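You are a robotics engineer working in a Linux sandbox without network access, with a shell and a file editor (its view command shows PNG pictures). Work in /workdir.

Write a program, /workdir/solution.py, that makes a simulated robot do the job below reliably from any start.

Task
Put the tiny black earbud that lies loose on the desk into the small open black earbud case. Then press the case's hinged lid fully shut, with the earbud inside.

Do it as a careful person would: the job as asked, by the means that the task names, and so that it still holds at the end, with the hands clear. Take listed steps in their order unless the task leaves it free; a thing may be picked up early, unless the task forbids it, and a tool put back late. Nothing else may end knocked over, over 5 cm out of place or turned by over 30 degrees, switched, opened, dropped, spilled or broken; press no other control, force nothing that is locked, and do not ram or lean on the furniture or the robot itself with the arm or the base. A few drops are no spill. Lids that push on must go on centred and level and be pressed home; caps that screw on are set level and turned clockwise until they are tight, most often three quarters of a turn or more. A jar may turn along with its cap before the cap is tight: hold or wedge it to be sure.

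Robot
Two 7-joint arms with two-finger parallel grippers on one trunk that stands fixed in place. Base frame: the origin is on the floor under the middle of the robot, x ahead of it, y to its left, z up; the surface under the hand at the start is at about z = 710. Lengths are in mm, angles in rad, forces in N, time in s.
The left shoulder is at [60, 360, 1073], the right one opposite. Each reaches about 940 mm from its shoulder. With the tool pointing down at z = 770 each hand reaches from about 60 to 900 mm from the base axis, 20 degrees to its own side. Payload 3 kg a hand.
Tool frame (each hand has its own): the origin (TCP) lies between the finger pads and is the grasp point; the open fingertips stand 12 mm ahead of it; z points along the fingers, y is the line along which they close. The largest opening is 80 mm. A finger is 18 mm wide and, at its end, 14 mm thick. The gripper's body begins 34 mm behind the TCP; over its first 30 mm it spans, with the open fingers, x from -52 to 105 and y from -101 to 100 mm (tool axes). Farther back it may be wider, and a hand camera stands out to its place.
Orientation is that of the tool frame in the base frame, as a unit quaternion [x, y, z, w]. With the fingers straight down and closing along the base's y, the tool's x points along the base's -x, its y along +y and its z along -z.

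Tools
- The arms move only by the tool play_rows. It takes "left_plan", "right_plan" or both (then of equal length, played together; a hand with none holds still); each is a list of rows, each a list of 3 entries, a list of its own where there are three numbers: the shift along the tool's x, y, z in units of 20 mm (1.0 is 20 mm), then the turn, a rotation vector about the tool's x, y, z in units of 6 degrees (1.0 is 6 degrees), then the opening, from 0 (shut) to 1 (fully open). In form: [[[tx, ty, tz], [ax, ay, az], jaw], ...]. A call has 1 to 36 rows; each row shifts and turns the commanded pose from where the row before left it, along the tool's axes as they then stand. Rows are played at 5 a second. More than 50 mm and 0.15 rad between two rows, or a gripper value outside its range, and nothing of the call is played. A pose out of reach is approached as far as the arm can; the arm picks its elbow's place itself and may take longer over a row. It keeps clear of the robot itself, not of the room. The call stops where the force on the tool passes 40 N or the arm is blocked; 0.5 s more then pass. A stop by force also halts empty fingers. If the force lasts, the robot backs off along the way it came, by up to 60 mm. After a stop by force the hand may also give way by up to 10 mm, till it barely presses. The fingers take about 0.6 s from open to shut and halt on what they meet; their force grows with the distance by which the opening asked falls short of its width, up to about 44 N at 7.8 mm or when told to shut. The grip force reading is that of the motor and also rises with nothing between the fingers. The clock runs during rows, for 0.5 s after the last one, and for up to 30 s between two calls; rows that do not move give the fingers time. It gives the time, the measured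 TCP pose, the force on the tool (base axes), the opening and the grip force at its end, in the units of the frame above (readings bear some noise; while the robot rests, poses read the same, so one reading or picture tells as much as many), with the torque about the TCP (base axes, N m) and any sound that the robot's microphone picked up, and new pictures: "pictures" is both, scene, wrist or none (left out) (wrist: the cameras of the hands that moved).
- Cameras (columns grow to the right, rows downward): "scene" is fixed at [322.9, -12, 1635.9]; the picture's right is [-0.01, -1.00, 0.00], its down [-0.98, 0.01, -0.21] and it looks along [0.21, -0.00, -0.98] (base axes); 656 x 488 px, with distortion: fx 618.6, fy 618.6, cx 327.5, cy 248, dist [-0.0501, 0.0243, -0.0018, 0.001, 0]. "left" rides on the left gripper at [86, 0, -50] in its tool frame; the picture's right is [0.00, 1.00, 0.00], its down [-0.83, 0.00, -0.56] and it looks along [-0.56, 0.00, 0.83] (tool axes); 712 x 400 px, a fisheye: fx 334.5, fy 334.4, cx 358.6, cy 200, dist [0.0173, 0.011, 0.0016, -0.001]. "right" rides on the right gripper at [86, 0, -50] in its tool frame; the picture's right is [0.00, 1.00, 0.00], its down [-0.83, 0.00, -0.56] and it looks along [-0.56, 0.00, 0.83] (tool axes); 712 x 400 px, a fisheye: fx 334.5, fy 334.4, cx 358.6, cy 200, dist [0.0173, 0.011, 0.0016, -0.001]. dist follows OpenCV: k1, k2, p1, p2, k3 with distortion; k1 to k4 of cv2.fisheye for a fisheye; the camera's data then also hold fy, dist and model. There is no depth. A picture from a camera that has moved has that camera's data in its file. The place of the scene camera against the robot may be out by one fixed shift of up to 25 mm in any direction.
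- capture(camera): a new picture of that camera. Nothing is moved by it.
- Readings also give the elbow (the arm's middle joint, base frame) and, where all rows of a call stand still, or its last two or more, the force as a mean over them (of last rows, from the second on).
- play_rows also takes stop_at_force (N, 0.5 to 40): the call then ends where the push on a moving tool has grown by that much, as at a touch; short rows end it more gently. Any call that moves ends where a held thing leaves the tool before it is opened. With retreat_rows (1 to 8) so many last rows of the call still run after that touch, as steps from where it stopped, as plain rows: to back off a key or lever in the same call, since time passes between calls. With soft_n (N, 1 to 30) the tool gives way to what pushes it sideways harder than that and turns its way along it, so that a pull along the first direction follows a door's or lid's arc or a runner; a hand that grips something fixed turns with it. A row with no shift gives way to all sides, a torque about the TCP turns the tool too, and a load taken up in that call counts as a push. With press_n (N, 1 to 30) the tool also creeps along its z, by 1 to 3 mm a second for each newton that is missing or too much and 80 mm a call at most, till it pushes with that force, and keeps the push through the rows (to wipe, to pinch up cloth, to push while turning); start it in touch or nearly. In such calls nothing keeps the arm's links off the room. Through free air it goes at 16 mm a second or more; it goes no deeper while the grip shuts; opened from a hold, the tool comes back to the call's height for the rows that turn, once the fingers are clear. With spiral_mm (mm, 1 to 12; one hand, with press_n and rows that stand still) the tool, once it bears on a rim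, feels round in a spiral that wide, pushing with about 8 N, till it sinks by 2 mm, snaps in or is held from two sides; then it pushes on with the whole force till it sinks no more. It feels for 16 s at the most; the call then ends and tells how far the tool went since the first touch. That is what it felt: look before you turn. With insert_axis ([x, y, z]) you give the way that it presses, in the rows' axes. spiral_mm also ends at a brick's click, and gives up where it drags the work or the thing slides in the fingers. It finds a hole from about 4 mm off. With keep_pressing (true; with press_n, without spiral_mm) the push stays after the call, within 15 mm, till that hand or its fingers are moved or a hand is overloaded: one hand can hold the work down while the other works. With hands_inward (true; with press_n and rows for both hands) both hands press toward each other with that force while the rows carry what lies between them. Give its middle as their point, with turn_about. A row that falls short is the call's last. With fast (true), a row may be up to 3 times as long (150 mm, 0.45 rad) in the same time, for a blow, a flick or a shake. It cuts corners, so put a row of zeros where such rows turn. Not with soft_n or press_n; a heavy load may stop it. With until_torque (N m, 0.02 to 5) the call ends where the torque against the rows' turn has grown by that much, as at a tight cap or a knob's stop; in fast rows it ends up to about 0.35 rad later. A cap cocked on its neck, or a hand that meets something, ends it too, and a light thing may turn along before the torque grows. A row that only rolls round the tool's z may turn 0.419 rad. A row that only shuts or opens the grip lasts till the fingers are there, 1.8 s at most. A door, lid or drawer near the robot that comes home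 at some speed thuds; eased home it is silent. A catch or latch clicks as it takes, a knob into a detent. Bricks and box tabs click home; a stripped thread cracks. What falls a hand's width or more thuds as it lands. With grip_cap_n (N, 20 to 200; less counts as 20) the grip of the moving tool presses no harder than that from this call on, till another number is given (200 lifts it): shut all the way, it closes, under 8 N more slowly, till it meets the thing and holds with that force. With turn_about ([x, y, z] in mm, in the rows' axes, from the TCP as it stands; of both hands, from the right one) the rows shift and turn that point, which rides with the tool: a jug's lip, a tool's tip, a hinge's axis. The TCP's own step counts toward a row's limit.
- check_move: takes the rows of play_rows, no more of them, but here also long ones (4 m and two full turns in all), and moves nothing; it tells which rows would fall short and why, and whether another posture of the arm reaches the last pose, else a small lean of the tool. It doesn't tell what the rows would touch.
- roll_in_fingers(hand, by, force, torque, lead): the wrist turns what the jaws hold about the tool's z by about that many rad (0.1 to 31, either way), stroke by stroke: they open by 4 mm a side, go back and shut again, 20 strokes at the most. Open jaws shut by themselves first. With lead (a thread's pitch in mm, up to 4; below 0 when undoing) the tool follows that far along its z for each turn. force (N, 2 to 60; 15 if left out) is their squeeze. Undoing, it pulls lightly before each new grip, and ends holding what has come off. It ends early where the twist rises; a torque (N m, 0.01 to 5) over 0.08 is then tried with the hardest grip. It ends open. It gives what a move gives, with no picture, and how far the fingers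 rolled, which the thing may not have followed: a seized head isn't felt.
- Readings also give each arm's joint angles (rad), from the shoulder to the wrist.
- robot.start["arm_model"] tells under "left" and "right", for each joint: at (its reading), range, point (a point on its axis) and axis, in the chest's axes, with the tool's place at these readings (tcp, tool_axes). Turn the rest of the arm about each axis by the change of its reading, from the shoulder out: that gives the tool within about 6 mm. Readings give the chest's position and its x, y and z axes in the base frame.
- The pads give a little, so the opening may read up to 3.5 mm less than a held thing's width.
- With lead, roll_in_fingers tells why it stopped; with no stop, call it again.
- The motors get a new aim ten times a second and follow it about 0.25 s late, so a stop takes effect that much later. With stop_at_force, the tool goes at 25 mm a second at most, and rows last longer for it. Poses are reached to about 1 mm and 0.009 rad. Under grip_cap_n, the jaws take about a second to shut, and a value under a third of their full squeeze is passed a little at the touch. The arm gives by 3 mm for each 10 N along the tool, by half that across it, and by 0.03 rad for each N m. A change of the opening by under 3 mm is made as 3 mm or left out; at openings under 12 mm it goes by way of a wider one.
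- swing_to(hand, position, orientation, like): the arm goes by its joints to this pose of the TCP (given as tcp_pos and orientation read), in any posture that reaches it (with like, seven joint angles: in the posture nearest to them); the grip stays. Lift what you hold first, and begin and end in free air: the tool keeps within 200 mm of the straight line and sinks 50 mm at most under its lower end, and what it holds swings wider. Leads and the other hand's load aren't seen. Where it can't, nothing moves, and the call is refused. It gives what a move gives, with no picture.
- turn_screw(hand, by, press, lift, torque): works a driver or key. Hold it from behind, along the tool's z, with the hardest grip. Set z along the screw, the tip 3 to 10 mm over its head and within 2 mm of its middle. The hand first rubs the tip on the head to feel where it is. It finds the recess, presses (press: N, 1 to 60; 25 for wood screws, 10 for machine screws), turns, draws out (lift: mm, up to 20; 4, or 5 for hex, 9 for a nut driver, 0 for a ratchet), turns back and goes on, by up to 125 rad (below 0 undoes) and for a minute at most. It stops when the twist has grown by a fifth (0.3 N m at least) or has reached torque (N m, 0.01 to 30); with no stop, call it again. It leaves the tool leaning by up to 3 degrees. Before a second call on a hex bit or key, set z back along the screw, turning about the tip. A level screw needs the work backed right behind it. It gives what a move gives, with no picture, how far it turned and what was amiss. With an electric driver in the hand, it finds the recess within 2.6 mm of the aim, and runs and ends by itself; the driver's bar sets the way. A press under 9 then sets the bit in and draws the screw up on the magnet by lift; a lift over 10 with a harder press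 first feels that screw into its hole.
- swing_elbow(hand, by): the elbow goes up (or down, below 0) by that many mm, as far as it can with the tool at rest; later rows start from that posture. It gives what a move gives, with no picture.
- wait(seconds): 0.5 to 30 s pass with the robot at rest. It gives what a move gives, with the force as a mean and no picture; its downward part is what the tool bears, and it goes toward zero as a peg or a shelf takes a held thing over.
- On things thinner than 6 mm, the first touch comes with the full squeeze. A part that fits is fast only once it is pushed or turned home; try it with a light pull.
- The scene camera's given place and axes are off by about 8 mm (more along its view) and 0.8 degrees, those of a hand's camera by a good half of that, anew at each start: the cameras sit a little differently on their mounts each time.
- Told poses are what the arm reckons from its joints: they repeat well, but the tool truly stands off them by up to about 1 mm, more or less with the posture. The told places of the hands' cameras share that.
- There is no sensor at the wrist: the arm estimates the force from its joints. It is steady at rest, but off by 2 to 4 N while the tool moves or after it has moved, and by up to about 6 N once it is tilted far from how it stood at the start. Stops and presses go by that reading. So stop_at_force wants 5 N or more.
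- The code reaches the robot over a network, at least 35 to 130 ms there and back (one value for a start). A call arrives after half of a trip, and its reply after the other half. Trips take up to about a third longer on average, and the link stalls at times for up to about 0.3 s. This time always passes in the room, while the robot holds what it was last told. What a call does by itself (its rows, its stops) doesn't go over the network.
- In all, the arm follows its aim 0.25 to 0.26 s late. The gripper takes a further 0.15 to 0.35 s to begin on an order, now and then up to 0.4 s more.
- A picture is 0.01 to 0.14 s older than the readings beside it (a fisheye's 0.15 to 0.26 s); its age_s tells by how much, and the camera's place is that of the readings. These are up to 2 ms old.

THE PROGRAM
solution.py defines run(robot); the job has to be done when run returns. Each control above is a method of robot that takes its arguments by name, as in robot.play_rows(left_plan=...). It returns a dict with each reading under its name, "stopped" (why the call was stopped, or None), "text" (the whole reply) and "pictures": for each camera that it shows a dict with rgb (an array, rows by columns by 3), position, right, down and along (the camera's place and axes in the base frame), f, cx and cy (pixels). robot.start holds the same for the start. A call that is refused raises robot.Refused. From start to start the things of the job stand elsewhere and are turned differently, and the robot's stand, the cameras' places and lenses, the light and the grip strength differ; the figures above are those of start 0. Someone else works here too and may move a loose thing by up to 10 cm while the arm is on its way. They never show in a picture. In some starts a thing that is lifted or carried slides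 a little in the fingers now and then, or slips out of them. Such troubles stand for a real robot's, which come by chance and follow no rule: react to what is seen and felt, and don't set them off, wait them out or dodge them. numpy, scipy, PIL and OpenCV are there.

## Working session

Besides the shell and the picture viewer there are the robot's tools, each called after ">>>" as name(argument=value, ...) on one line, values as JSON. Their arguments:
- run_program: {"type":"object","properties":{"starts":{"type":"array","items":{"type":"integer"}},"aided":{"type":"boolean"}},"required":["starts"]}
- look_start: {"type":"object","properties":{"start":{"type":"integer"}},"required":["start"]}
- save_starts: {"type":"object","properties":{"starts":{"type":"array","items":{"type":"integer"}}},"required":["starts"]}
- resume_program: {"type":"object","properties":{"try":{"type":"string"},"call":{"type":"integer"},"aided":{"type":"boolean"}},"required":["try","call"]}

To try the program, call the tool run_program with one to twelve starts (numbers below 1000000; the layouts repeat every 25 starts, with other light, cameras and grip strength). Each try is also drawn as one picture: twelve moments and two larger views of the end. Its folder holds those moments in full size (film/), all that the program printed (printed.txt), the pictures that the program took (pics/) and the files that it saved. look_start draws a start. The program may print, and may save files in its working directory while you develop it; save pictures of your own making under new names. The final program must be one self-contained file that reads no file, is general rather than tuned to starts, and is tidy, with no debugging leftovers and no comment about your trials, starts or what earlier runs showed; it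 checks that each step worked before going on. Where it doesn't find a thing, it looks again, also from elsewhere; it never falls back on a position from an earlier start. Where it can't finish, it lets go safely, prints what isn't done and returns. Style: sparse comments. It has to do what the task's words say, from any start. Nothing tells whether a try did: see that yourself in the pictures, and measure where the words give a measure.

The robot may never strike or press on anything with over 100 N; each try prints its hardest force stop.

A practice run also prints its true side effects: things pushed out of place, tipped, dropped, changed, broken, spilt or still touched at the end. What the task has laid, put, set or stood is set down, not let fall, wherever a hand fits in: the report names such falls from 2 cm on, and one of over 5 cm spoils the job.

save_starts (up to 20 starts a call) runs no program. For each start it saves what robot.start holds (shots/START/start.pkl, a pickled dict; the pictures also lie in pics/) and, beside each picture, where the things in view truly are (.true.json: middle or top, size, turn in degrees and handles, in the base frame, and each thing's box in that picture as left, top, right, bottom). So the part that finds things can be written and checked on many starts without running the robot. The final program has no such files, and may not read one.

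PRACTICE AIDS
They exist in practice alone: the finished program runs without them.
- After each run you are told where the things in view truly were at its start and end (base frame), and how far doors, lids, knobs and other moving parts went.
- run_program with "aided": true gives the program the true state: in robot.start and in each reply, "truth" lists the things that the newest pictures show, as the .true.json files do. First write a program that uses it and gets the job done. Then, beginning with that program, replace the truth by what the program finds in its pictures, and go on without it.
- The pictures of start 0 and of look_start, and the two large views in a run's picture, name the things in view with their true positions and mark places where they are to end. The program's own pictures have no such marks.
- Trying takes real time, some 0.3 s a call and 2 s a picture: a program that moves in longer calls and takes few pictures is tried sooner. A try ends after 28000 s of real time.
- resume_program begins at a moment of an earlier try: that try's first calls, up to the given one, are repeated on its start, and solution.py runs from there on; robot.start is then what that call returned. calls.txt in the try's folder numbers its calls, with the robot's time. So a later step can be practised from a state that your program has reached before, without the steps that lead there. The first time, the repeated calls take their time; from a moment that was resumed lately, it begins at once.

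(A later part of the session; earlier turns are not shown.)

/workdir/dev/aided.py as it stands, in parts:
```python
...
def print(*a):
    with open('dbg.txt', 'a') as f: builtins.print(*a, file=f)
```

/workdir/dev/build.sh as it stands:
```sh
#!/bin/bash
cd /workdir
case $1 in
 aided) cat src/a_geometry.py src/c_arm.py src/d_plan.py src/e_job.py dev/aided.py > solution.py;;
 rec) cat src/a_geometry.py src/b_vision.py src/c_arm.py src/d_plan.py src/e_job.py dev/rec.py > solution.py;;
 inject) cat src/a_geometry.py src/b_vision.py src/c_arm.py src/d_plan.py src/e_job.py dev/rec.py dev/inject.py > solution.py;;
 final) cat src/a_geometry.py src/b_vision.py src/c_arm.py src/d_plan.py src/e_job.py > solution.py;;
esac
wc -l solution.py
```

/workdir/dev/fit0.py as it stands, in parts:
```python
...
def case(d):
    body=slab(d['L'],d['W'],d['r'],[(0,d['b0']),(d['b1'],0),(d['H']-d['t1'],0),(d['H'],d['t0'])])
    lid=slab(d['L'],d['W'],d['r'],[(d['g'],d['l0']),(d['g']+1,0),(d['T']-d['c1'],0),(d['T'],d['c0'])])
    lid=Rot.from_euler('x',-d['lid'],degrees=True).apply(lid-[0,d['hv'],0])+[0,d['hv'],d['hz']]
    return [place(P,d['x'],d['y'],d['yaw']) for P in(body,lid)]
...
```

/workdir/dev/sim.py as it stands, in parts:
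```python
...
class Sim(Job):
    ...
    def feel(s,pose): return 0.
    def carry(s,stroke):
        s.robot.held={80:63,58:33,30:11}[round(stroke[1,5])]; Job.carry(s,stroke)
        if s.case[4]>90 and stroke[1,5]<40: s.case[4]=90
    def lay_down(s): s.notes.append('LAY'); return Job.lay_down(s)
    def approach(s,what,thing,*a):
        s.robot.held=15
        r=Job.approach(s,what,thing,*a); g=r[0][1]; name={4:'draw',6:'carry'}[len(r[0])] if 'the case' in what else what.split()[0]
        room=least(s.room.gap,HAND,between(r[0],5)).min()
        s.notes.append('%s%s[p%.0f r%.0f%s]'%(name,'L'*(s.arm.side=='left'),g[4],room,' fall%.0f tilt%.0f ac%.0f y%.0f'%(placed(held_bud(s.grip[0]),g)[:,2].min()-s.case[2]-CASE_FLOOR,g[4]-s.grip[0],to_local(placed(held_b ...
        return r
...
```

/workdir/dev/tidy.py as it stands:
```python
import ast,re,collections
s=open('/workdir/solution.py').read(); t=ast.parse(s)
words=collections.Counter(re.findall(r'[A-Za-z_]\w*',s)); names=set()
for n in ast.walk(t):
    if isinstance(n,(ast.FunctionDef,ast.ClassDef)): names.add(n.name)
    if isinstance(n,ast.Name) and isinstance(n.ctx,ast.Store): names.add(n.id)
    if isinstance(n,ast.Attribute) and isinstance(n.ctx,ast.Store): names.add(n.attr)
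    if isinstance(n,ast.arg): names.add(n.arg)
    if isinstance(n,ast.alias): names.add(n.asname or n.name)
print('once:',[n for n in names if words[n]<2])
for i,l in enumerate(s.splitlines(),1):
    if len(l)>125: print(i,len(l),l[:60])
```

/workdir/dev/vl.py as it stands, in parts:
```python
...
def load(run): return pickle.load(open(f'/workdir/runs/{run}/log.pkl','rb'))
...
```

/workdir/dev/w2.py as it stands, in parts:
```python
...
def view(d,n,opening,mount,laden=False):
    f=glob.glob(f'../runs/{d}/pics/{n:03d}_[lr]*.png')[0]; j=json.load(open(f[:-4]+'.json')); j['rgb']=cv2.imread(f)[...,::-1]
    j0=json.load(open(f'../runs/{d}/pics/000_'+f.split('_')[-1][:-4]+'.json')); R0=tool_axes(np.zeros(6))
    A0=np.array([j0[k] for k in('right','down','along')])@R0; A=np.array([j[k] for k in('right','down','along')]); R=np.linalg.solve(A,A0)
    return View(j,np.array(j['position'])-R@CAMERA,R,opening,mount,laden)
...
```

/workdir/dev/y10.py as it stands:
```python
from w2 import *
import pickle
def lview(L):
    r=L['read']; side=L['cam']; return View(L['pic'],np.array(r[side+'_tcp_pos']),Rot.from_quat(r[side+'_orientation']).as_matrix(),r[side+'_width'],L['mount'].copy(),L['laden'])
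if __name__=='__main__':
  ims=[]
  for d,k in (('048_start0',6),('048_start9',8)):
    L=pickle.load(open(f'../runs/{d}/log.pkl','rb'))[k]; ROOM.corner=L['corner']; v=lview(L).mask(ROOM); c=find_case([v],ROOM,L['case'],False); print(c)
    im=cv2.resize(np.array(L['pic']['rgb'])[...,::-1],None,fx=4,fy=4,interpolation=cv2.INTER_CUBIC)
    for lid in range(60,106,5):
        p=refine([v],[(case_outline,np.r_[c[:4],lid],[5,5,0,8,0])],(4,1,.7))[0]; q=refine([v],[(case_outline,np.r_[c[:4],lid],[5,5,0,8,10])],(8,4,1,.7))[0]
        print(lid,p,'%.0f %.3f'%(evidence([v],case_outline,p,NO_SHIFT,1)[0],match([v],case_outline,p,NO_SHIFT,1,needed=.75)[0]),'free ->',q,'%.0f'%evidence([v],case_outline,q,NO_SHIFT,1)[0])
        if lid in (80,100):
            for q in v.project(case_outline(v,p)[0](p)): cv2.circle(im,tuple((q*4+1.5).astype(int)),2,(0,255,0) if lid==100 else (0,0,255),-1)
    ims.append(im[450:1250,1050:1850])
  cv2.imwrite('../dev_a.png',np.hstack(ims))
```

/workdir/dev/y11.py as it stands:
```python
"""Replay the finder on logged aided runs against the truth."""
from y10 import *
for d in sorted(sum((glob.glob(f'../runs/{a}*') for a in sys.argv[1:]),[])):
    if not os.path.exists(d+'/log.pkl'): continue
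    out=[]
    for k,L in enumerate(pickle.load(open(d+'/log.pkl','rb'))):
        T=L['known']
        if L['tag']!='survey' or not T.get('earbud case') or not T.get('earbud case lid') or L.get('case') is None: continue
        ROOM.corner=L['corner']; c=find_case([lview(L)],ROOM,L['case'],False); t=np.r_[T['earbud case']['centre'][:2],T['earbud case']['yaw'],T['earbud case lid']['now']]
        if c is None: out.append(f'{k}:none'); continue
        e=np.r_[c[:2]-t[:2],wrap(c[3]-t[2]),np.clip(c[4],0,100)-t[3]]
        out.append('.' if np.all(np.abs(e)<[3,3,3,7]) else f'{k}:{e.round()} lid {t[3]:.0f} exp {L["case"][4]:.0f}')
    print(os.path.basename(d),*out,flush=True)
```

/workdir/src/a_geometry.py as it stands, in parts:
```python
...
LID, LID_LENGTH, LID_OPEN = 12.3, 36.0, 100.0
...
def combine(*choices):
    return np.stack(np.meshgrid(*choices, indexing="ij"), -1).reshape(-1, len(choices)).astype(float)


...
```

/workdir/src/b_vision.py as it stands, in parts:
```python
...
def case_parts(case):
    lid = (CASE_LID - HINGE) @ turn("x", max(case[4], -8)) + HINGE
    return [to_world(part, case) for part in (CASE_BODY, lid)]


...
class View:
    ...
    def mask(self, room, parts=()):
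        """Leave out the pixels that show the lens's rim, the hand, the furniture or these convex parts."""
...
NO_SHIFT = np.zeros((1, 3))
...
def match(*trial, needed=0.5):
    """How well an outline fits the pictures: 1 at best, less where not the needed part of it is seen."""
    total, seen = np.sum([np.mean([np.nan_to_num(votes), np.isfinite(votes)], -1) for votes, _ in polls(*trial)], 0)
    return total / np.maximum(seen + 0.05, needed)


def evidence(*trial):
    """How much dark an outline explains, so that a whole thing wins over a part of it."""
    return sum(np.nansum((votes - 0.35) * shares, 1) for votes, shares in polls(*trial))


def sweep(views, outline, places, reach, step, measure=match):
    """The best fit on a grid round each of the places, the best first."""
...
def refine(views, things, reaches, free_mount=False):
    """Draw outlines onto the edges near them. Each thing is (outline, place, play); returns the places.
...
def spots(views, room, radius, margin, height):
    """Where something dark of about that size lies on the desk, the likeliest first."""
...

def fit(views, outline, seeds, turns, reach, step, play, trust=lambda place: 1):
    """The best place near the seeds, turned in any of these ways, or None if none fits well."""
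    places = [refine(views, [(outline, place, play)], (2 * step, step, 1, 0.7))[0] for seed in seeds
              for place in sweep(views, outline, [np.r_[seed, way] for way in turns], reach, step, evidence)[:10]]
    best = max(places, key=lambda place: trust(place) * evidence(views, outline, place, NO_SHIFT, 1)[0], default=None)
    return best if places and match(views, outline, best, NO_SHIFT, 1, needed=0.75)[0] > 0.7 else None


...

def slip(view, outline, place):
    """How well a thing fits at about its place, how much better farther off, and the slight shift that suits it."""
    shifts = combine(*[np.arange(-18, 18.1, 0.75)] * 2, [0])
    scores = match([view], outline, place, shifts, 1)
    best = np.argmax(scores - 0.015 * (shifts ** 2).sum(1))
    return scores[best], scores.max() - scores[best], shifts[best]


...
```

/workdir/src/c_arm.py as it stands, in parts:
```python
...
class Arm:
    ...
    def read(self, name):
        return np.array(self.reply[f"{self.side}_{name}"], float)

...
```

```bash
cd /workdir/dev; export OMP_NUM_THREADS=1; cat > y12.py <<'E'
from y10 import *
O=load(['src_bak10/a_geometry.py','src_bak10/b_vision.py'])
ims=[]
for d,k in (('048_start9',8),('027_start106',11),('027_start106',13),('027_start106',16),('027_start126',8),('032_start215',7),('025_start118',4),('027_start102',15)):
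    L=pickle.load(open(f'../runs/{d}/log.pkl','rb'))[k]; ROOM.corner=L['corner']; v=lview(L).mask(ROOM); T=L['known']; t=np.r_[T['earbud case']['centre'][:2],710,T['earbud case']['yaw'],T['earbud case lid']['now']]
    p=refine([v],[(case_outline,t,[5,5,0,8,10])],(2,1,.7))[0]
    print(d,k,'truth',t,'refined',p,'%.0f %.2f'%(evidence([v],case_outline,p,NO_SHIFT,1)[0],match([v],case_outline,p,NO_SHIFT,1,needed=.75)[0]),'last',L['case'],'old',O['find_case']([v],ROOM,range(0,360,15),range(0,101,20)))
    if k==8 and 'start9' in d:
        last=L['case']; turns=np.vstack([combine(range(0,360,15),[100]),combine(last[3]+np.arange(-75,76,15),range(0,101,20))])
        for q in sweep([v],case_outline,[np.r_[last[:3],w] for w in turns],28,4,evidence)[:10]:
            r=refine([v],[(case_outline,q,[5,5,0,8,10])],(8,4,1,.7))[0]; print('   ',q,r,'%.0f'%evidence([v],case_outline,r,NO_SHIFT,1)[0])
    im=np.array(L['pic']['rgb'])[...,::-1].copy(); im[~v.clear]//=2; ims.append(im[50:350,160:560])
cv2.imwrite('../dev_a.png',np.vstack([np.hstack(ims[:4]),np.hstack(ims[4:])]))
E
python y12.py
```

```text
048_start9 8 truth [ 433.   -37.   710.  -170.    98.3] refined [ 433.9  -37.6  710.  -169.9   99.4] 1109 0.69 last [433.7 -37.6 710.  190.8  99.2] old (np.float32(0.78227997), array([433.9, -37.7, 710. , 190.4,  79.9]))
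    [429.7 -33.6 710.  195.  100. ] [433.9 -37.7 710.  190.5  80. ] 1298
    [433.7 -33.6 710.  190.8 100. ] [433.9 -37.7 710.  190.4  79.9] 1298
    [433.7 -37.6 710.  190.8  80. ] [433.9 -37.7 710.  190.4  80. ] 1299
    [433.7 -29.6 710.  180.  100. ] [433.9 -37.7 710.  190.5  80. ] 1298
    [429.7 -33.6 710.  205.8 100. ] [433.9 -37.7 710.  190.5  79.9] 1296
    [429.7 -37.6 710.  205.8  80. ] [433.9 -37.7 710.  190.5  79.9] 1296
    [433.7 -33.6 710.  175.8  80. ] [433.9 -37.7 710.  190.6  79.9] 1295
    [425.7 -49.6 710.  300.  100. ] [424.2 -54.1 710.  290.1 112.8] 560
    [433.7 -29.6 710.  175.8 100. ] [433.9 -37.7 710.  190.6  79.9] 1297
    [429.7 -29.6 710.  190.8  20. ] [430.2 -33.7 710.  188.6  -8.4] 552
027_start106 11 truth [476.  72. 710.  16. 100.] refined [476.3  71.4 710.   15.9 100.4] 1045 0.66 last [476.1  72.  710.   15.4 100. ] old (np.float32(0.6634549), array([476.3,  71.4, 710. ,  15.9, 100.5]))
027_start106 13 truth [472.   83.  710.    6.   35.5] refined [472.3  82.1 710.    6.3  35.1] 441 0.58 last [476.1  72.  710.   15.4  48. ] old (np.float32(0.67765254), array([470.4,  89.9, 710. , 186.2,  49.7]))
027_start106 16 truth [472.  84. 710.   6.  -0.] refined [472.5  83.5 710.    6.5  -8.1] 575 0.63 last [471.7  82.2 710.    6.5   0. ] old (np.float32(0.7072729), array([472.7,  82.6, 710. , 186.3,  -7.9]))
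027_start126 8 truth [479.  37. 710.  75. 100.] refined [479.5  37.  710.   75.3 102.9] 701 0.58 last [479.5  37.1 710.   75.3 100. ] old (np.float32(0.6362538), array([479.5,  37.1, 710. ,  75.6, 104.7]))
032_start215 7 truth [ 360.   -82.   710.  -169.    99.9] refined [ 360.   -82.1  710.  -168.3  101.1] 743 0.64 last [361.  -82.2 710.  191.9  98.9] old (np.float32(0.64214045), array([360. , -82.1, 710. , 191.7, 101. ]))
025_start118 4 truth [516. 109. 710. 141. 100.] refined [517.5 108.  710.  139.5 101.6] 900 0.87 last [484.4 155.5 710.  155.5  99.2] old (np.float32(0.8612775), array([516.5, 107.1, 710. , 135.3,  99.6]))
027_start102 15 truth [605.   -1.  710.    9.   28.4] refined [604.3  -0.6 710.    9.4  20.9] 1357 0.93 last [611.4 -14.3 710.   25.1  48. ] old (np.float32(0.93417925), array([604.4,  -0.6, 710. ,   9.4,  21.2]))
```

View /workdir/dev_a.png

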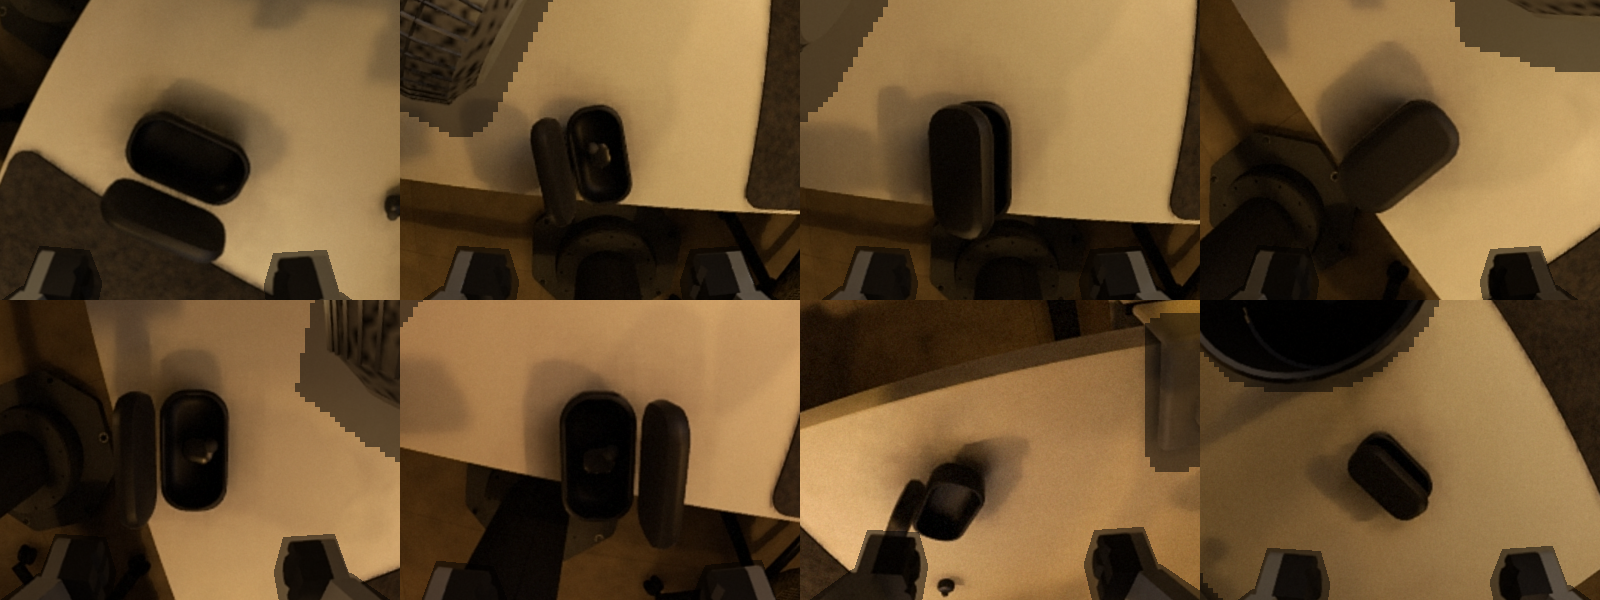

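```bash
cd /workdir/dev; export OMP_NUM_THREADS=1; python - <<'E'
s=open('../src/b_vision.py').read()
a=s.index('def fit(views'); b=s.index('def slip(')
s=s[:a]+'''def guesses(views, outline, seeds, turns, reach, step, play):
    """Places near the seeds, turned in any of these ways, where the outline may lie."""
    return [refine(views, [(outline, place, play)], (2 * step, step, 1, 0.7))[0] for seed in seeds
            for place in sweep(views, outline, [np.r_[seed, way] for way in turns], reach, step, evidence)[:10]]


def best_fit(views, outline, places, trust=lambda place: 1):
    """The place that explains most, or None if it doesn't fit well."""
    best = max(places, key=lambda place: trust(place) * evidence(views, outline, place, NO_SHIFT, 1)[0], default=None)
    return best if places and match(views, outline, best, NO_SHIFT, 1, needed=0.75)[0] > 0.7 else None


def find_case(views, room, last, latched):
    """With its lid low the case looks like itself turned round, so then it is taken to face about as it last did."""
    seeds, play = spots([view.mask(room) for view in views], room, 32, 22, 14), [5, 5, 0, 8, 10]
    turns, lid, places = combine(range(0, 360, 15), [] if latched else [LID_OPEN]), LID_OPEN, []
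    if last is not None:
        seeds, lid, places = [*seeds, last[:3]], last[4], refine(views, [(case_outline, last, play)], (2, 1, 0.7))
        turns = np.vstack([turns, combine(last[3] + np.arange(-75, 76, 15), [0] if latched else range(0, 101, 20))])
    places += guesses(views, case_outline, seeds, turns, 28, 4, play)
    return best_fit(views, case_outline, places, lambda case: max(1 - abs(case[4] - lid) / 80, 0.78))


def find_bud(views, room, case):
    seeds = spots([view.mask(room, case_parts(case)) for view in views], room, 9, 6, 6)
    return best_fit(views, bud_outline, guesses(views, bud_outline, seeds, range(0, 360, 30), 4, 1, [3, 3, 0, 20]))


'''+s[b:]
open('../src/b_vision.py','w').write(s)
E
(timeout 570 python y11.py 048 042 032 024 023 > /tmp/a.txt 2>&1 &); timeout 570 python y3.py 046_start50 > /tmp/b.txt 2>&1; sleep 5; cat /tmp/a.txt /tmp/b.txt
```

```text
023_start104 . . . . .
023_start107 .
023_start109 . .
023_start114 . . .
023_start117 . . .
023_start119 . .
024_start104 . . . .
024_start109 . . . .
024_start114 . . . .
046_start501 first [517. 113.  79.  98.] old 0.96 [517. 113.  79.  98.] t3 bud [608. -72.  70.] old 0.96 [608. -72.  70.]

046_start503 first [482. 114. 179. 100.] old 0.91 [482. 114. 179. 100.] t3 bud [568.   2. 283.] old 0.96 [568.   2. 283.]
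    025 .     049 .     053 .     067 .     078 .     094 . 
046_start505 first [846.  -4. 107. 100.] old 0.92 [846.  -4. 107.  99.] t3 bud [823.  68. -28.] old 0.94 [823.  68. -28.]
    057 . 
046_start508 first [594.  71. 139. 100.] old 0.94 [594.  71. 139. 100.] t4 bud [697.  -8. -30.] old 0.96 [697.  -8. -30.]
    024 .     031 .     037 .     041 .     045 .     051 .     055 .     061 . 
```

```bash
cd /workdir/dev; export OMP_NUM_THREADS=1; timeout 570 python sim.py 0 1 2 3 4 5 6 7 8 9 10 11 12 > /tmp/s1.txt 2>&1; tail -n +10 /tmp/a.txt; cat /tmp/s1.txt; (python sim.py 13 14 15 16 17 18 19 20 21 22 23 24 > /tmp/s2.txt 2>&1 &)
```

```text
024_start117 . . . . . . .
032_start215 7:none . . .
032_start216 . . . .
042_start301 . . . . . .
042_start305 . . . . . .
048_start0 . . . . . . . .
048_start13 . . . . . . .
048_start4 . . . . . . . . .
048_start9 . . 8:none . . . . . .
0 ok room 20 j 0.34 rows 288 laden 37 z52 stray 0.00 t18 grip[p12 r27 o64 d-11] put[p12 r20 fall14 tilt0 ac0 y100] shut[p0 r23] shut[p-18 r25]
1 ok room 12 j 0.29 rows 452 laden 32 z48 stray 0.52 t64 draw[p48 r16 105mm] grip[p-12 r71 o46 d3] put[p-12 r26 fall14 tilt0 ac-0 y-80] shut[p-30 r23] shut[p-24 r23] carry[p-30 r12 lid0 o80 76mm 19deg]
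2 ok room 16 j 0.17 rows 452 laden 39 z49 stray 0.33 t27 draw[p-30 r23 60mm] grip[p-30 r19 o80 d10] put[p-30 r21 fall18 tilt0 ac0 y90] shut[p0 r30] shut[p0 r31] carry[p36 r23 lid0 o80 46mm -12deg]
3 ok room 11 j 0.28 rows 385 laden 27 z80 stray 0.00 t29 draw[p18 r23 60mm] grip[p-24 r62 o46 d0] put[p-24 r22 fall18 tilt0 ac-2 y-100] shut[p-30 r23] shut[p-24 r23] carry[p-24 r21 lid0 o58 51mm -22deg]
4 ok room 15 j 0.25 rows 370 laden 37 z83 stray 0.45 t26 draw[p24 r22 30mm] grip[p-18 r23 o46 d7] put[p-18 r19 fall14 tilt0 ac-0 y-90] shut[p24 r23] shut[p0 r28]
5 ok room 5 j 0.29 rows 575 laden 79 z57 stray 0.70 t44 draw[p42 r33 45mm] gripL[p-30 r5 o80 d-15] LAY gripL[p-24 r22 o80 d6] putL[p-24 r22 fall18 tilt0 ac-2 y-80] shutL[p36 r23] shutL[p-18 r23]
6 ok room 22 j 0.29 rows 260 laden 22 z48 stray 0.00 t6 grip[p-18 r60 o46 d0] put[p-30 r30 fall3 tilt-12 ac-0 y90] shut[p-30 r23] shut[p0 r22]
7 ok room 5 j 0.33 rows 349 laden 65 z50 stray 0.00 t31 grip[p6 r7 o80 d-26] put[p6 r38 fall3 tilt0 ac0 y-90] shut[p0 r27] shut[p0 r33]
8 ok room 10 j 0.36 rows 391 laden 30 z49 stray 0.70 t45 draw[p-30 r11 90mm] grip[p-12 r21 o80 d3] put[p-12 r21 fall14 tilt0 ac-0 y-80] shut[p-30 r22] shut[p-24 r26] carry[p-24 r9 lid0 o58 70mm 28deg]
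9 ok room 11 j 0.35 rows 283 laden 28 z47 stray 0.00 t8 grip[p-18 r11 o64 d10] put[p-18 r21 fall18 tilt0 ac0 y-100] shut[p24 r26] shut[p24 r20]
10 ok room 21 j 0.19 rows 263 laden 24 z47 stray 0.00 t5 grip[p-18 r64 o46 d8] put[p-18 r28 fall3 tilt0 ac-2 y90] shut[p-42 r23] shut[p-18 r23]
11 ok room 14 j 0.21 rows 479 laden 63 z48 stray 0.70 t31 draw[p-42 r18 135mm] grip[p36 r25 o46 d3] put[p36 r24 fall11 tilt0 ac-2 y-80] shut[p0 r26] shut[p0 r23] carry[p-24 r14 lid0 o58 125mm -38deg]
12 ok room 15 j 0.35 rows 258 laden 34 z50 stray 0.00 t6 grip[p0 r73 o46 d1] put[p0 r21 fall11 tilt0 ac0 y80] shut[p0 r24] shut[p0 r22]
```

```bash
cd /workdir; sleep 240; cat /tmp/s2.txt; dev/build.sh rec; python dev/tidy.py
```

```text
13 ok room 15 j 0.32 rows 288 laden 34 z47 stray 0.00 t12 grip[p-12 r24 o46 d-1] put[p-12 r21 fall3 tilt0 ac0 y90] shut[p-36 r23] shut[p-12 r25]
14 ok room 9 j 0.14 rows 417 laden 46 z49 stray 0.52 t23 draw[p6 r20 60mm] grip[p6 r29 o46 d31] put[p-18 r16 fall1 tilt-24 ac2 y90] shut[p0 r21] shut[p0 r25] carry[p6 r24 lid0 o58 24mm -12deg]
15 ok room 15 j 0.12 rows 288 laden 40 z83 stray 0.00 t10 grip[p24 r16 o80 d-14] put[p24 r22 fall18 tilt0 ac-0 y90] shut[p-12 r23] shut[p0 r29]
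16 ok room 11 j 0.21 rows 422 laden 43 z51 stray 0.70 t15 draw[p-48 r20 60mm] grip[p-12 r29 o46 d0] put[p-12 r11 fall3 tilt0 ac-0 y90] shut[p-48 r25] shut[p-24 r22] carry[p-30 r22 lid0 o58 15mm -0deg]
17 ok room 11 j 0.19 rows 391 laden 66 z53 stray 0.00 t9 grip[p42 r13 o64 d13] LAY grip[p-6 r29 o64 d18] put[p18 r17 fall1 tilt24 ac2 y-90] shut[p0 r30] shut[p0 r33]
18 ok room 18 j 0.17 rows 463 laden 54 z50 stray 0.52 t36 draw[p-36 r24 105mm] grip[p12 r18 o64 d7] put[p12 r19 fall18 tilt0 ac-0 y80] shut[p0 r23] shut[p0 r21] carry[p-24 r19 lid0 o58 72mm -30deg]
19 ok room 13 j 0.32 rows 415 laden 54 z153 stray 0.00 t10 grip[p-12 r21 o64 d28] put[p-12 r13 fall18 tilt0 ac-0 y100] shut[p6 r23] shut[p0 r21]
Trying again: no safe way to grip the earbud.
Trying again: no safe way to grip the earbud.
Trying again: no safe way to grip the earbud.
Trying again: no safe way to grip the earbud.
Trying again: no safe way to grip the earbud.
Trying again: no safe way to grip the earbud.
20 FAIL room 20 j 0.25 rows 425 laden 0 z0 stray 0.67 t57 draw[p-18 r22 30mm] carry[p-30 r24 lid100 o30 38mm -15deg] draw[p-42 r34 45mm] carry[p-30 r22 lid90 o30 37mm -15deg] draw[p24 r29 30mm] carry[p-24 r23 lid90 o30 45mm 0deg]
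21 ok room 10 j 0.19 rows 712 laden 33 z47 stray 0.52 t54 draw[p6 r13 30mm] draw[p-24 r15 90mm] grip[p-12 r74 o46 d4] put[p-6 r13 fall1 tilt6 ac-0 y90] shut[p0 r19] shut[p6 r25] carry[p-6 r10 lid0 o80 34mm 15deg] carryL[p6 r11 lid0 o58 46mm 8deg]
22 ok room 16 j 0.27 rows 370 laden 34 z50 stray 0.70 t24 draw[p-30 r23 60mm] grip[p-18 r28 o46 d0] put[p-18 r18 fall3 tilt0 ac-2 y90] shut[p-36 r22] shut[p-30 r22] carry[p-24 r24 lid0 o58 24mm 10deg]
1598 solution.py
once: ['data', '__getattr__']
1568 182     LOG.append(dict(tag=self.step, cam=self.arm.side, pic=r[
1569 191                     known={k: T.get(k) for k in ('earbud', '
1571 220     if 'earbud case' in T and 'earbud case lid' in T: dbg(' 
1574 199     s = _next(self); self.step = s and s.__name__; dbg(self.
1585 211         MOVES.append(dict(n=self.robot.n, side=self.side, po
1586 154         if WATCH and self.robot.start.get('truth') and JOB[0
1589 131             if any(abs(v - MIC.get(k, 0)) > 0.05 for k, v in
```

>>> run_program(starts=[502,521,510])

```text
start 502: the program ran to its end; ended at 201 s after 77 calls; force stops 0; side effects: none; picture: runs/049_start502/film.png
truly, at the start (base frame, mm): earbud middle [449.0, 42.0, 716.0], turned 146.0 degrees; earbud case middle [613.0, -41.0, 720.0], turned 7.0 degrees; earbud case lid middle [610.0, -14.0, 747.0], turned to 100.0 degrees (shut 0.0, open 100.0); microphone forearm middle [606.0, 190.0, 884.0], turned to -0.0 degrees (shut -40.0, open 60.0); microphone mute button middle [521.0, 90.0, 893.0], slid to -0.0 (shut 0.0, open 2.0); microphone arm middle [535.0, 196.0, 813.0], turned to 0.0 degrees (shut -50.0, open 15.0); microphone middle [514.0, 74.0, 860.0], turned to -0.0 degrees (shut -10.0, open 45.0); headset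 middle [600.0, 335.0, 801.0], turned -90.0 degrees; brown phone middle [757.0, -209.0, 828.0], turned 1.0 degrees; left ctrl key middle [506.0, -346.0, 729.0], slid to -0.0 (shut 0.0, open 3.0); caps key middle [544.0, -351.0, 731.0], slid to -0.0 (shut 0.0, open 3.0); tab key middle [563.0, -348.0, 732.0], slid to -0.0 (shut 0.0, open 3.0); left shift key middle [525.0, -355.0, 730.0], slid to -0.0 (shut 0.0, open 3.0); tick key middle [582.0, -344.0, 733.0], slid to -0.0 (shut 0.0, open 3.0); esc key middle [601.0, -344.0, 734.0], slid to -0.0 (shut 0.0, open 3.0); sys key middle [506.0, -370.0, 729.0], slid to -0.0 (shut 0.0, open 3.0)
truly, at the end (base frame, mm): earbud middle [607.0, -61.0, 720.0], turned -109.0 degrees; earbud case middle [604.0, -66.0, 720.0], turned -17.0 degrees; earbud case lid middle [604.0, -66.0, 736.0], turned to -0.0 degrees (shut 0.0, open 100.0); aluminium wrist rest middle [443.0, -490.0, 722.0], turned -90.0 degrees; space key middle [506.0, -465.0, 729.0], slid to -0.0 (shut 0.0, open 3.0); left alt key middle [506.0, -393.0, 729.0], slid to -0.0 (shut 0.0, open 3.0); v key middle [525.0, -443.0, 730.0], slid to -0.0 (shut 0.0, open 3.0); c key middle [525.0, -424.0, 730.0], slid to -0.0 (shut 0.0, open 3.0); b key middle [525.0, -462.0, 730.0], slid to -0.0 (shut 0.0, open 3.0); sys key middle [506.0, -370.0, 729.0], slid to -0.0 (shut 0.0, open 3.0); x key middle [525.0, -405.0, 730.0], slid to -0.0 (shut 0.0, open 3.0); n key middle [525.0, -481.0, 730.0], slid to -0.0 (shut 0.0, open 3.0); z key middle [525.0, -386.0, 730.0], slid to -0.0 (shut 0.0, open 3.0); m key middle [525.0, -500.0, 730.0], slid to -0.0 (shut 0.0, open 3.0); right alt key middle [506.0, -534.0, 729.0], slid to -0.0 (shut 0.0, open 3.0); left ctrl key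 middle [506.0, -346.0, 729.0], slid to -0.0 (shut 0.0, open 3.0)
truly, parts that move: earbud case lid turns from 0 (shut) to 100 (open) degrees: 100 at the start, -0 to 100 on the way, -0 at the end; microphone forearm turns from -40 (shut) to 60 (open) degrees: -0 at the start, -0 to -0 on the way, -0 at the end; microphone mute button slides from 0 (shut) to 2 (open) mm: -0 at the start, -0 to -0 on the way, -0 at the end; microphone arm turns from -50 (shut) to 15 (open) degrees: 0 at the start, 0 to 0 on the way, 0 at the end; microphone turns from -10 (shut) to 45 (open) degrees: -0 at the start, -0 to -0 on the way, -0 at the end; left ctrl key slides from 0 (shut) to 3 (open) mm: -0 at the start, -0 to -0 on the way, -0 at the end; caps key slides from 0 (shut) to 3 (open) mm: -0 at the start, -0 to -0 on the way, -0 at the end; tab key slides from 0 (shut) to 3 (open) mm: -0 at the start, -0 to -0 on the way, -0 at the end
Done: the earbud is in the case and the lid is shut.

start 521: the program ran to its end; ended at 318 s after 100 calls; force stops 0; side effects: none; picture: runs/049_start521/film.png
truly, at the start (base frame, mm): earbud middle [363.0, -70.0, 716.0], turned 152.0 degrees; earbud case middle [487.0, 107.0, 720.0], turned -45.0 degrees; earbud case lid middle [506.0, 126.0, 747.0], turned to 100.0 degrees (shut 0.0, open 100.0); microphone forearm middle [456.0, 240.0, 884.0], turned to -0.0 degrees (shut -40.0, open 60.0); microphone arm middle [385.0, 246.0, 813.0], turned to 0.0 degrees (shut -50.0, open 15.0); brown phone middle [607.0, -159.0, 828.0], turned 1.0 degrees; microphone mute button middle [371.0, 140.0, 893.0], slid to -0.0 (shut 0.0, open 2.0); headset middle [450.0, 385.0, 801.0], turned -90.0 degrees; wide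 monitor middle [745.0, -424.0, 1135.0], turned to 0.0 degrees (shut -5.0, open 5.0); microphone middle [364.0, 124.0, 860.0], turned to -0.0 degrees (shut -10.0, open 45.0); small monitor middle [628.0, -418.0, 846.0], turned to -0.0 degrees (shut 0.0, open 20.0); steel tumbler middle [561.0, 6.0, 796.0], turned -90.0 degrees; light bar lead middle [895.0, -486.0, 987.0]; desk riser middle [757.0, -435.0, 781.0], turned -90.0 degrees; lantern dial middle [772.0, 199.0, 848.0], turned to 120.0 degrees (shut 0.0, open 180.0); small monitor stand middle [650.0, -418.0, 756.0], turned -90.0 degrees
truly, at the end (base frame, mm): earbud case middle [466.0, 79.0, 720.0], turned -68.0 degrees; earbud case lid middle [466.0, 79.0, 736.0], turned to -0.0 degrees (shut 0.0, open 100.0); microphone forearm middle [456.0, 240.0, 884.0], turned to -0.0 degrees (shut -40.0, open 60.0); headset middle [450.0, 385.0, 801.0], turned -90.0 degrees; microphone arm middle [385.0, 246.0, 813.0], turned to 0.0 degrees (shut -50.0, open 15.0); small monitor middle [628.0, -418.0, 846.0], turned to -0.0 degrees (shut 0.0, open 20.0); u key middle [413.0, -436.0, 732.0], slid to -0.0 (shut 0.0, open 3.0); j key middle [394.0, -441.0, 731.0], slid to -0.0 (shut 0.0, open 3.0); i key middle [413.0, -455.0, 732.0], slid to -0.0 (shut 0.0, open 3.0); k key middle [394.0, -460.0, 731.0], slid to -0.0 (shut 0.0, open 3.0); h key middle [394.0, -422.0, 731.0], slid to -0.0 (shut 0.0, open 3.0); y key middle [413.0, -417.0, 732.0], slid to -0.0 (shut 0.0, open 3.0); eight key middle [432.0, -446.0, 733.0], slid to -0.0 (shut 0.0, open 3.0); seven key middle [432.0, -427.0, 733.0], slid to -0.0 (shut 0.0, open 3.0); o key middle [413.0, -474.0, 732.0], slid to -0.0 (shut 0.0, open 3.0); m key middle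 [375.0, -450.0, 730.0], slid to -0.0 (shut 0.0, open 3.0)
truly, parts that move: earbud case lid turns from 0 (shut) to 100 (open) degrees: 100 at the start, -0 to 100 on the way, -0 at the end; microphone forearm turns from -40 (shut) to 60 (open) degrees: -0 at the start, -0 to -0 on the way, -0 at the end; microphone arm turns from -50 (shut) to 15 (open) degrees: 0 at the start, 0 to 0 on the way, 0 at the end; microphone mute button slides from 0 (shut) to 2 (open) mm: -0 at the start, -0 to -0 on the way, -0 at the end; wide monitor turns from -5 (shut) to 5 (open) degrees: 0 at the start, 0 to 0 on the way, 0 at the end; microphone turns from -10 (shut) to 45 (open) degrees: -0 at the start, -0 to -0 on the way, -0 at the end; small monitor turns from 0 (shut) to 20 (open) degrees: -0 at the start, -0 to -0 on the way, -0 at the end; lantern dial turns from 0 (shut) to 180 (open) degrees: 120 at the start, 120 to 120 on the way, 120 at the end
Trying again: no safe way to grip the earbud.
Trying again: the case is not seen where it was.
Done: the earbud is in the case and the lid is shut.

start 510: the program ran to its end; ended at 148 s after 60 calls; force stops 0; side effects: none; picture: runs/049_start510/film.png
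truly, at the start (base frame, mm): earbud middle [515.0, -61.0, 716.0], turned -140.0 degrees; earbud case middle [425.0, 32.0, 720.0], turned -34.0 degrees; earbud case lid middle [440.0, 54.0, 747.0], turned to 100.0 degrees (shut 0.0, open 100.0); microphone mute button middle [521.0, 140.0, 893.0], slid to -0.0 (shut 0.0, open 2.0); microphone middle [514.0, 124.0, 860.0], turned to -0.0 degrees (shut -10.0, open 45.0); microphone forearm middle [606.0, 240.0, 884.0], turned to -0.0 degrees (shut -40.0, open 60.0); microphone arm middle [535.0, 246.0, 813.0], turned to 0.0 degrees (shut -50.0, open 15.0); brown phone middle [757.0, -159.0, 828.0], turned 1.0 degrees; esc key middle [601.0, -294.0, 734.0], slid to -0.0 (shut 0.0, open 3.0); tick key middle [582.0, -294.0, 733.0], slid to -0.0 (shut 0.0, open 3.0); tab key middle [563.0, -298.0, 732.0], slid to -0.0 (shut 0.0, open 3.0); function one key middle [601.0, -313.0, 734.0], slid to -0.0 (shut 0.0, open 3.0); one key middle [582.0, -313.0, 733.0], slid to -0.0 (shut 0.0, open 3.0); caps key middle [544.0, -301.0, 731.0], slid to -0.0 (shut 0.0, open 3.0); function two key middle [601.0, -332.0, 734.0], slid to -0.0 (shut 0.0, open 3.0); q key middle [563.0, -322.0, 732.0], slid to -0.0 (shut 0.0, open 3.0)
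truly, at the end (base frame, mm): earbud middle [434.0, 46.0, 720.0], turned -131.0 degrees; earbud case middle [430.0, 42.0, 720.0], turned -41.0 degrees; earbud case lid middle [430.0, 42.0, 736.0], turned to -0.0 degrees (shut 0.0, open 100.0); microphone forearm middle [606.0, 240.0, 884.0], turned to -0.0 degrees (shut -40.0, open 60.0); microphone arm middle [535.0, 246.0, 813.0], turned to 0.0 degrees (shut -50.0, open 15.0); aluminium wrist rest middle [443.0, -440.0, 722.0], turned -90.0 degrees; space key middle [506.0, -415.0, 729.0], slid to -0.0 (shut 0.0, open 3.0); right alt key middle [506.0, -484.0, 729.0], slid to -0.0 (shut 0.0, open 3.0); fn key middle [506.0, -503.0, 729.0], slid to -0.0 (shut 0.0, open 3.0); m key middle [525.0, -450.0, 730.0], slid to -0.0 (shut 0.0, open 3.0); n key middle [525.0, -431.0, 730.0], slid to -0.0 (shut 0.0, open 3.0); headset middle [600.0, 385.0, 801.0], turned -90.0 degrees; comma key middle [525.0, -469.0, 730.0], slid to -0.0 (shut 0.0, open 3.0); b key middle [525.0, -412.0, 730.0], slid to -0.0 (shut 0.0, open 3.0); microphone mute button middle [521.0, 140.0, 893.0], slid to -0.0 (shut 0.0, open 2.0); dot key middle [525.0, -488.0, 730.0], slid to -0.0 (shut 0.0, open 3.0)
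truly, parts that move: earbud case lid turns from 0 (shut) to 100 (open) degrees: 100 at the start, -0 to 100 on the way, -0 at the end; microphone mute button slides from 0 (shut) to 2 (open) mm: -0 at the start, -0 to -0 on the way, -0 at the end; microphone turns from -10 (shut) to 45 (open) degrees: -0 at the start, -0 to -0 on the way, -0 at the end; microphone forearm turns from -40 (shut) to 60 (open) degrees: -0 at the start, -0 to -0 on the way, -0 at the end; microphone arm turns from -50 (shut) to 15 (open) degrees: 0 at the start, 0 to 0 on the way, 0 at the end; esc key slides from 0 (shut) to 3 (open) mm: -0 at the start, -0 to -0 on the way, -0 at the end; tick key slides from 0 (shut) to 3 (open) mm: -0 at the start, -0 to -0 on the way, -0 at the end; tab key slides from 0 (shut) to 3 (open) mm: -0 at the start, -0 to -0 on the way, -0 at the end
Done: the earbud is in the case and the lid is shut.
```

```bash
cd /workdir; cp solution_final_v7.py solution.py; tail -3 /tmp/s2.txt; grep -v -E "truth|find_bud|filled" runs/049_start521/dbg.txt | cut -c1-150 | head -50; cd dev; export OMP_NUM_THREADS=1; sed 's#src/#src_bak10/#g' sim.py > sim_old.py; python - <<'E'
s=open('sim_old.py').read()
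a=s.index("    def carry(s,stroke)"); b=s.index("    def lay_down")
s=s[:a]+s[b:]
s=s.replace("s.robot.held=15","s.robot.held=35 if 'back' in what else 15")
open('sim_old.py','w').write(s)
E
python sim_old.py 20
```

```text
22 ok room 16 j 0.27 rows 370 laden 34 z50 stray 0.70 t24 draw[p-30 r23 60mm] grip[p-18 r28 o46 d0] put[p-18 r18 fall3 tilt0 ac-2 y90] shut[p-36 r22] shut[p-30 r22] carry[p-24 r24 lid0 o58 24mm 10deg]
23 ok room 9 j 0.28 rows 316 laden 58 z48 stray 0.00 t13 grip[p-30 r9 o80 d-18] put[p-24 r25 fall11 tilt6 ac-0 y90] shut[p-36 r22] shut[p-36 r23]
24 ok room 24 j 0.33 rows 261 laden 32 z49 stray 0.00 t10 grip[p-24 r26 o64 d25] put[p-18 r69 fall1 tilt6 ac-2 y90] shut[p0 r35] shut[p0 r28]
find_desk call 0 cpu 0 
calibrate call 5 cpu 2 [245. -95. 710.   0.]
   go right ('5', array([ 332.,   15., 1022.,    0.,   20.,   44.]))
   go right ('5', array([375., -58., 926.,  90.,   0.,  10.]))
     calibrate 2 (np.float32(0.94068223), array([242.95, -92.83, 710.  ,   0.  ]))
     find_case 2 [487.83 107.95 710.   314.95  92.56]
fetch call 11 cpu 11 
recover call 11 cpu 43 
survey call 13 cpu 43 
   go right ('44', array([488.,  98., 892.,  90.,  17.,  60.]))
     find_case 3 [487.11 107.25 710.   314.98 100.04]
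   go right ('19', array([498., 106., 890., 170.,  17.,  60.]))
fetch call 19 cpu 50 
   go right ('103', array([507., 106., 750., -45.,   6.,  80.]))
     slip 5 (np.float32(0.0040487843), np.float32(0.026049446), array([0., 0., 0.]))
recover call 23 cpu 86 
survey call 25 cpu 86 
   go right ('43', array([480., 115., 892., -45.,  17.,  60.]))
     find_case 6 [391.97 101.01 710.   295.9   99.56]
fetch call 28 cpu 93 
   go right ('402', array([434.,  -9., 786., 143., -12.,  30.]))
     slip 7 (np.float32(0.9065591), np.float32(0.0), array([-0.75,  0.  ,  0.  ]))
    STOP 36 stopped in row 3 (right hand): the force on the tool changed by as much as was asked; the commanded pose now lies on the row's line, as fa
survey call 38 cpu 112 
   go right ('22', array([412., -20., 816., 143.,  -3.,  60.]))
     find_case 8 [393.59  -8.56 710.   323.06  90.02]
fetch call 41 cpu 117 
   go right ('13', array([363., -71., 725.,  66., -12.,  46.]))
     slip 9 (np.float32(0.9462768), np.float32(0.0), array([0.  , 0.75, 0.  ]))
     askew 10 -0.33972955
deliver call 50 cpu 120 
   go right ('17', array([393.,  -9., 732.,  53., -18.,  18.]))
     slip 11 (np.float32(0.6957227), np.float32(0.0), array([0., 0., 0.]))
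survey call 57 cpu 121 
   go right ('28', array([372., -37., 814.,  53.,  -8.,  60.]))
     find_case 12 [393.68  -7.88 710.   322.98  88.63]
   go right ('9', array([402., -18., 857., 133.,  12.,  60.]))
close call 63 cpu 129 
   go right ('7', array([381., -19., 790., 153., -24.,   0.]))
     slip 14 (np.float32(0.863354), np.float32(0.0055787563), array([0., 0., 0.]))
     feel -0.4
survey call 74 cpu 131 
   go right ('23', array([414., -24., 816., 143.,  -3.,  60.]))
     find_case 15 [396.96  -4.57 710.   320.67  40.68]
close call 77 cpu 137 
   go right ('8', array([403.,  -4., 778., 141., -12.,   0.]))
     slip 16 (np.float32(0.91456574), np.float32(0.0), array([0., 0., 0.]))
     heard: click
survey call 83 cpu 139 
   go right ('18', array([410., -15., 818., 141.,   2.,  60.]))
20 ok room 3 j 0.34 rows 492 laden 38 z56 stray 0.70 t114 draw[p-18 r22 30mm] draw[p48 r6 105mm] grip[p-12 r27 o46 d3] put[p-12 r22 fall14 tilt0 ac0 y-80] shut[p0 r23] shut[p-18 r24] carry[p-24 r12 lid0 o80 86mm 7deg]
```

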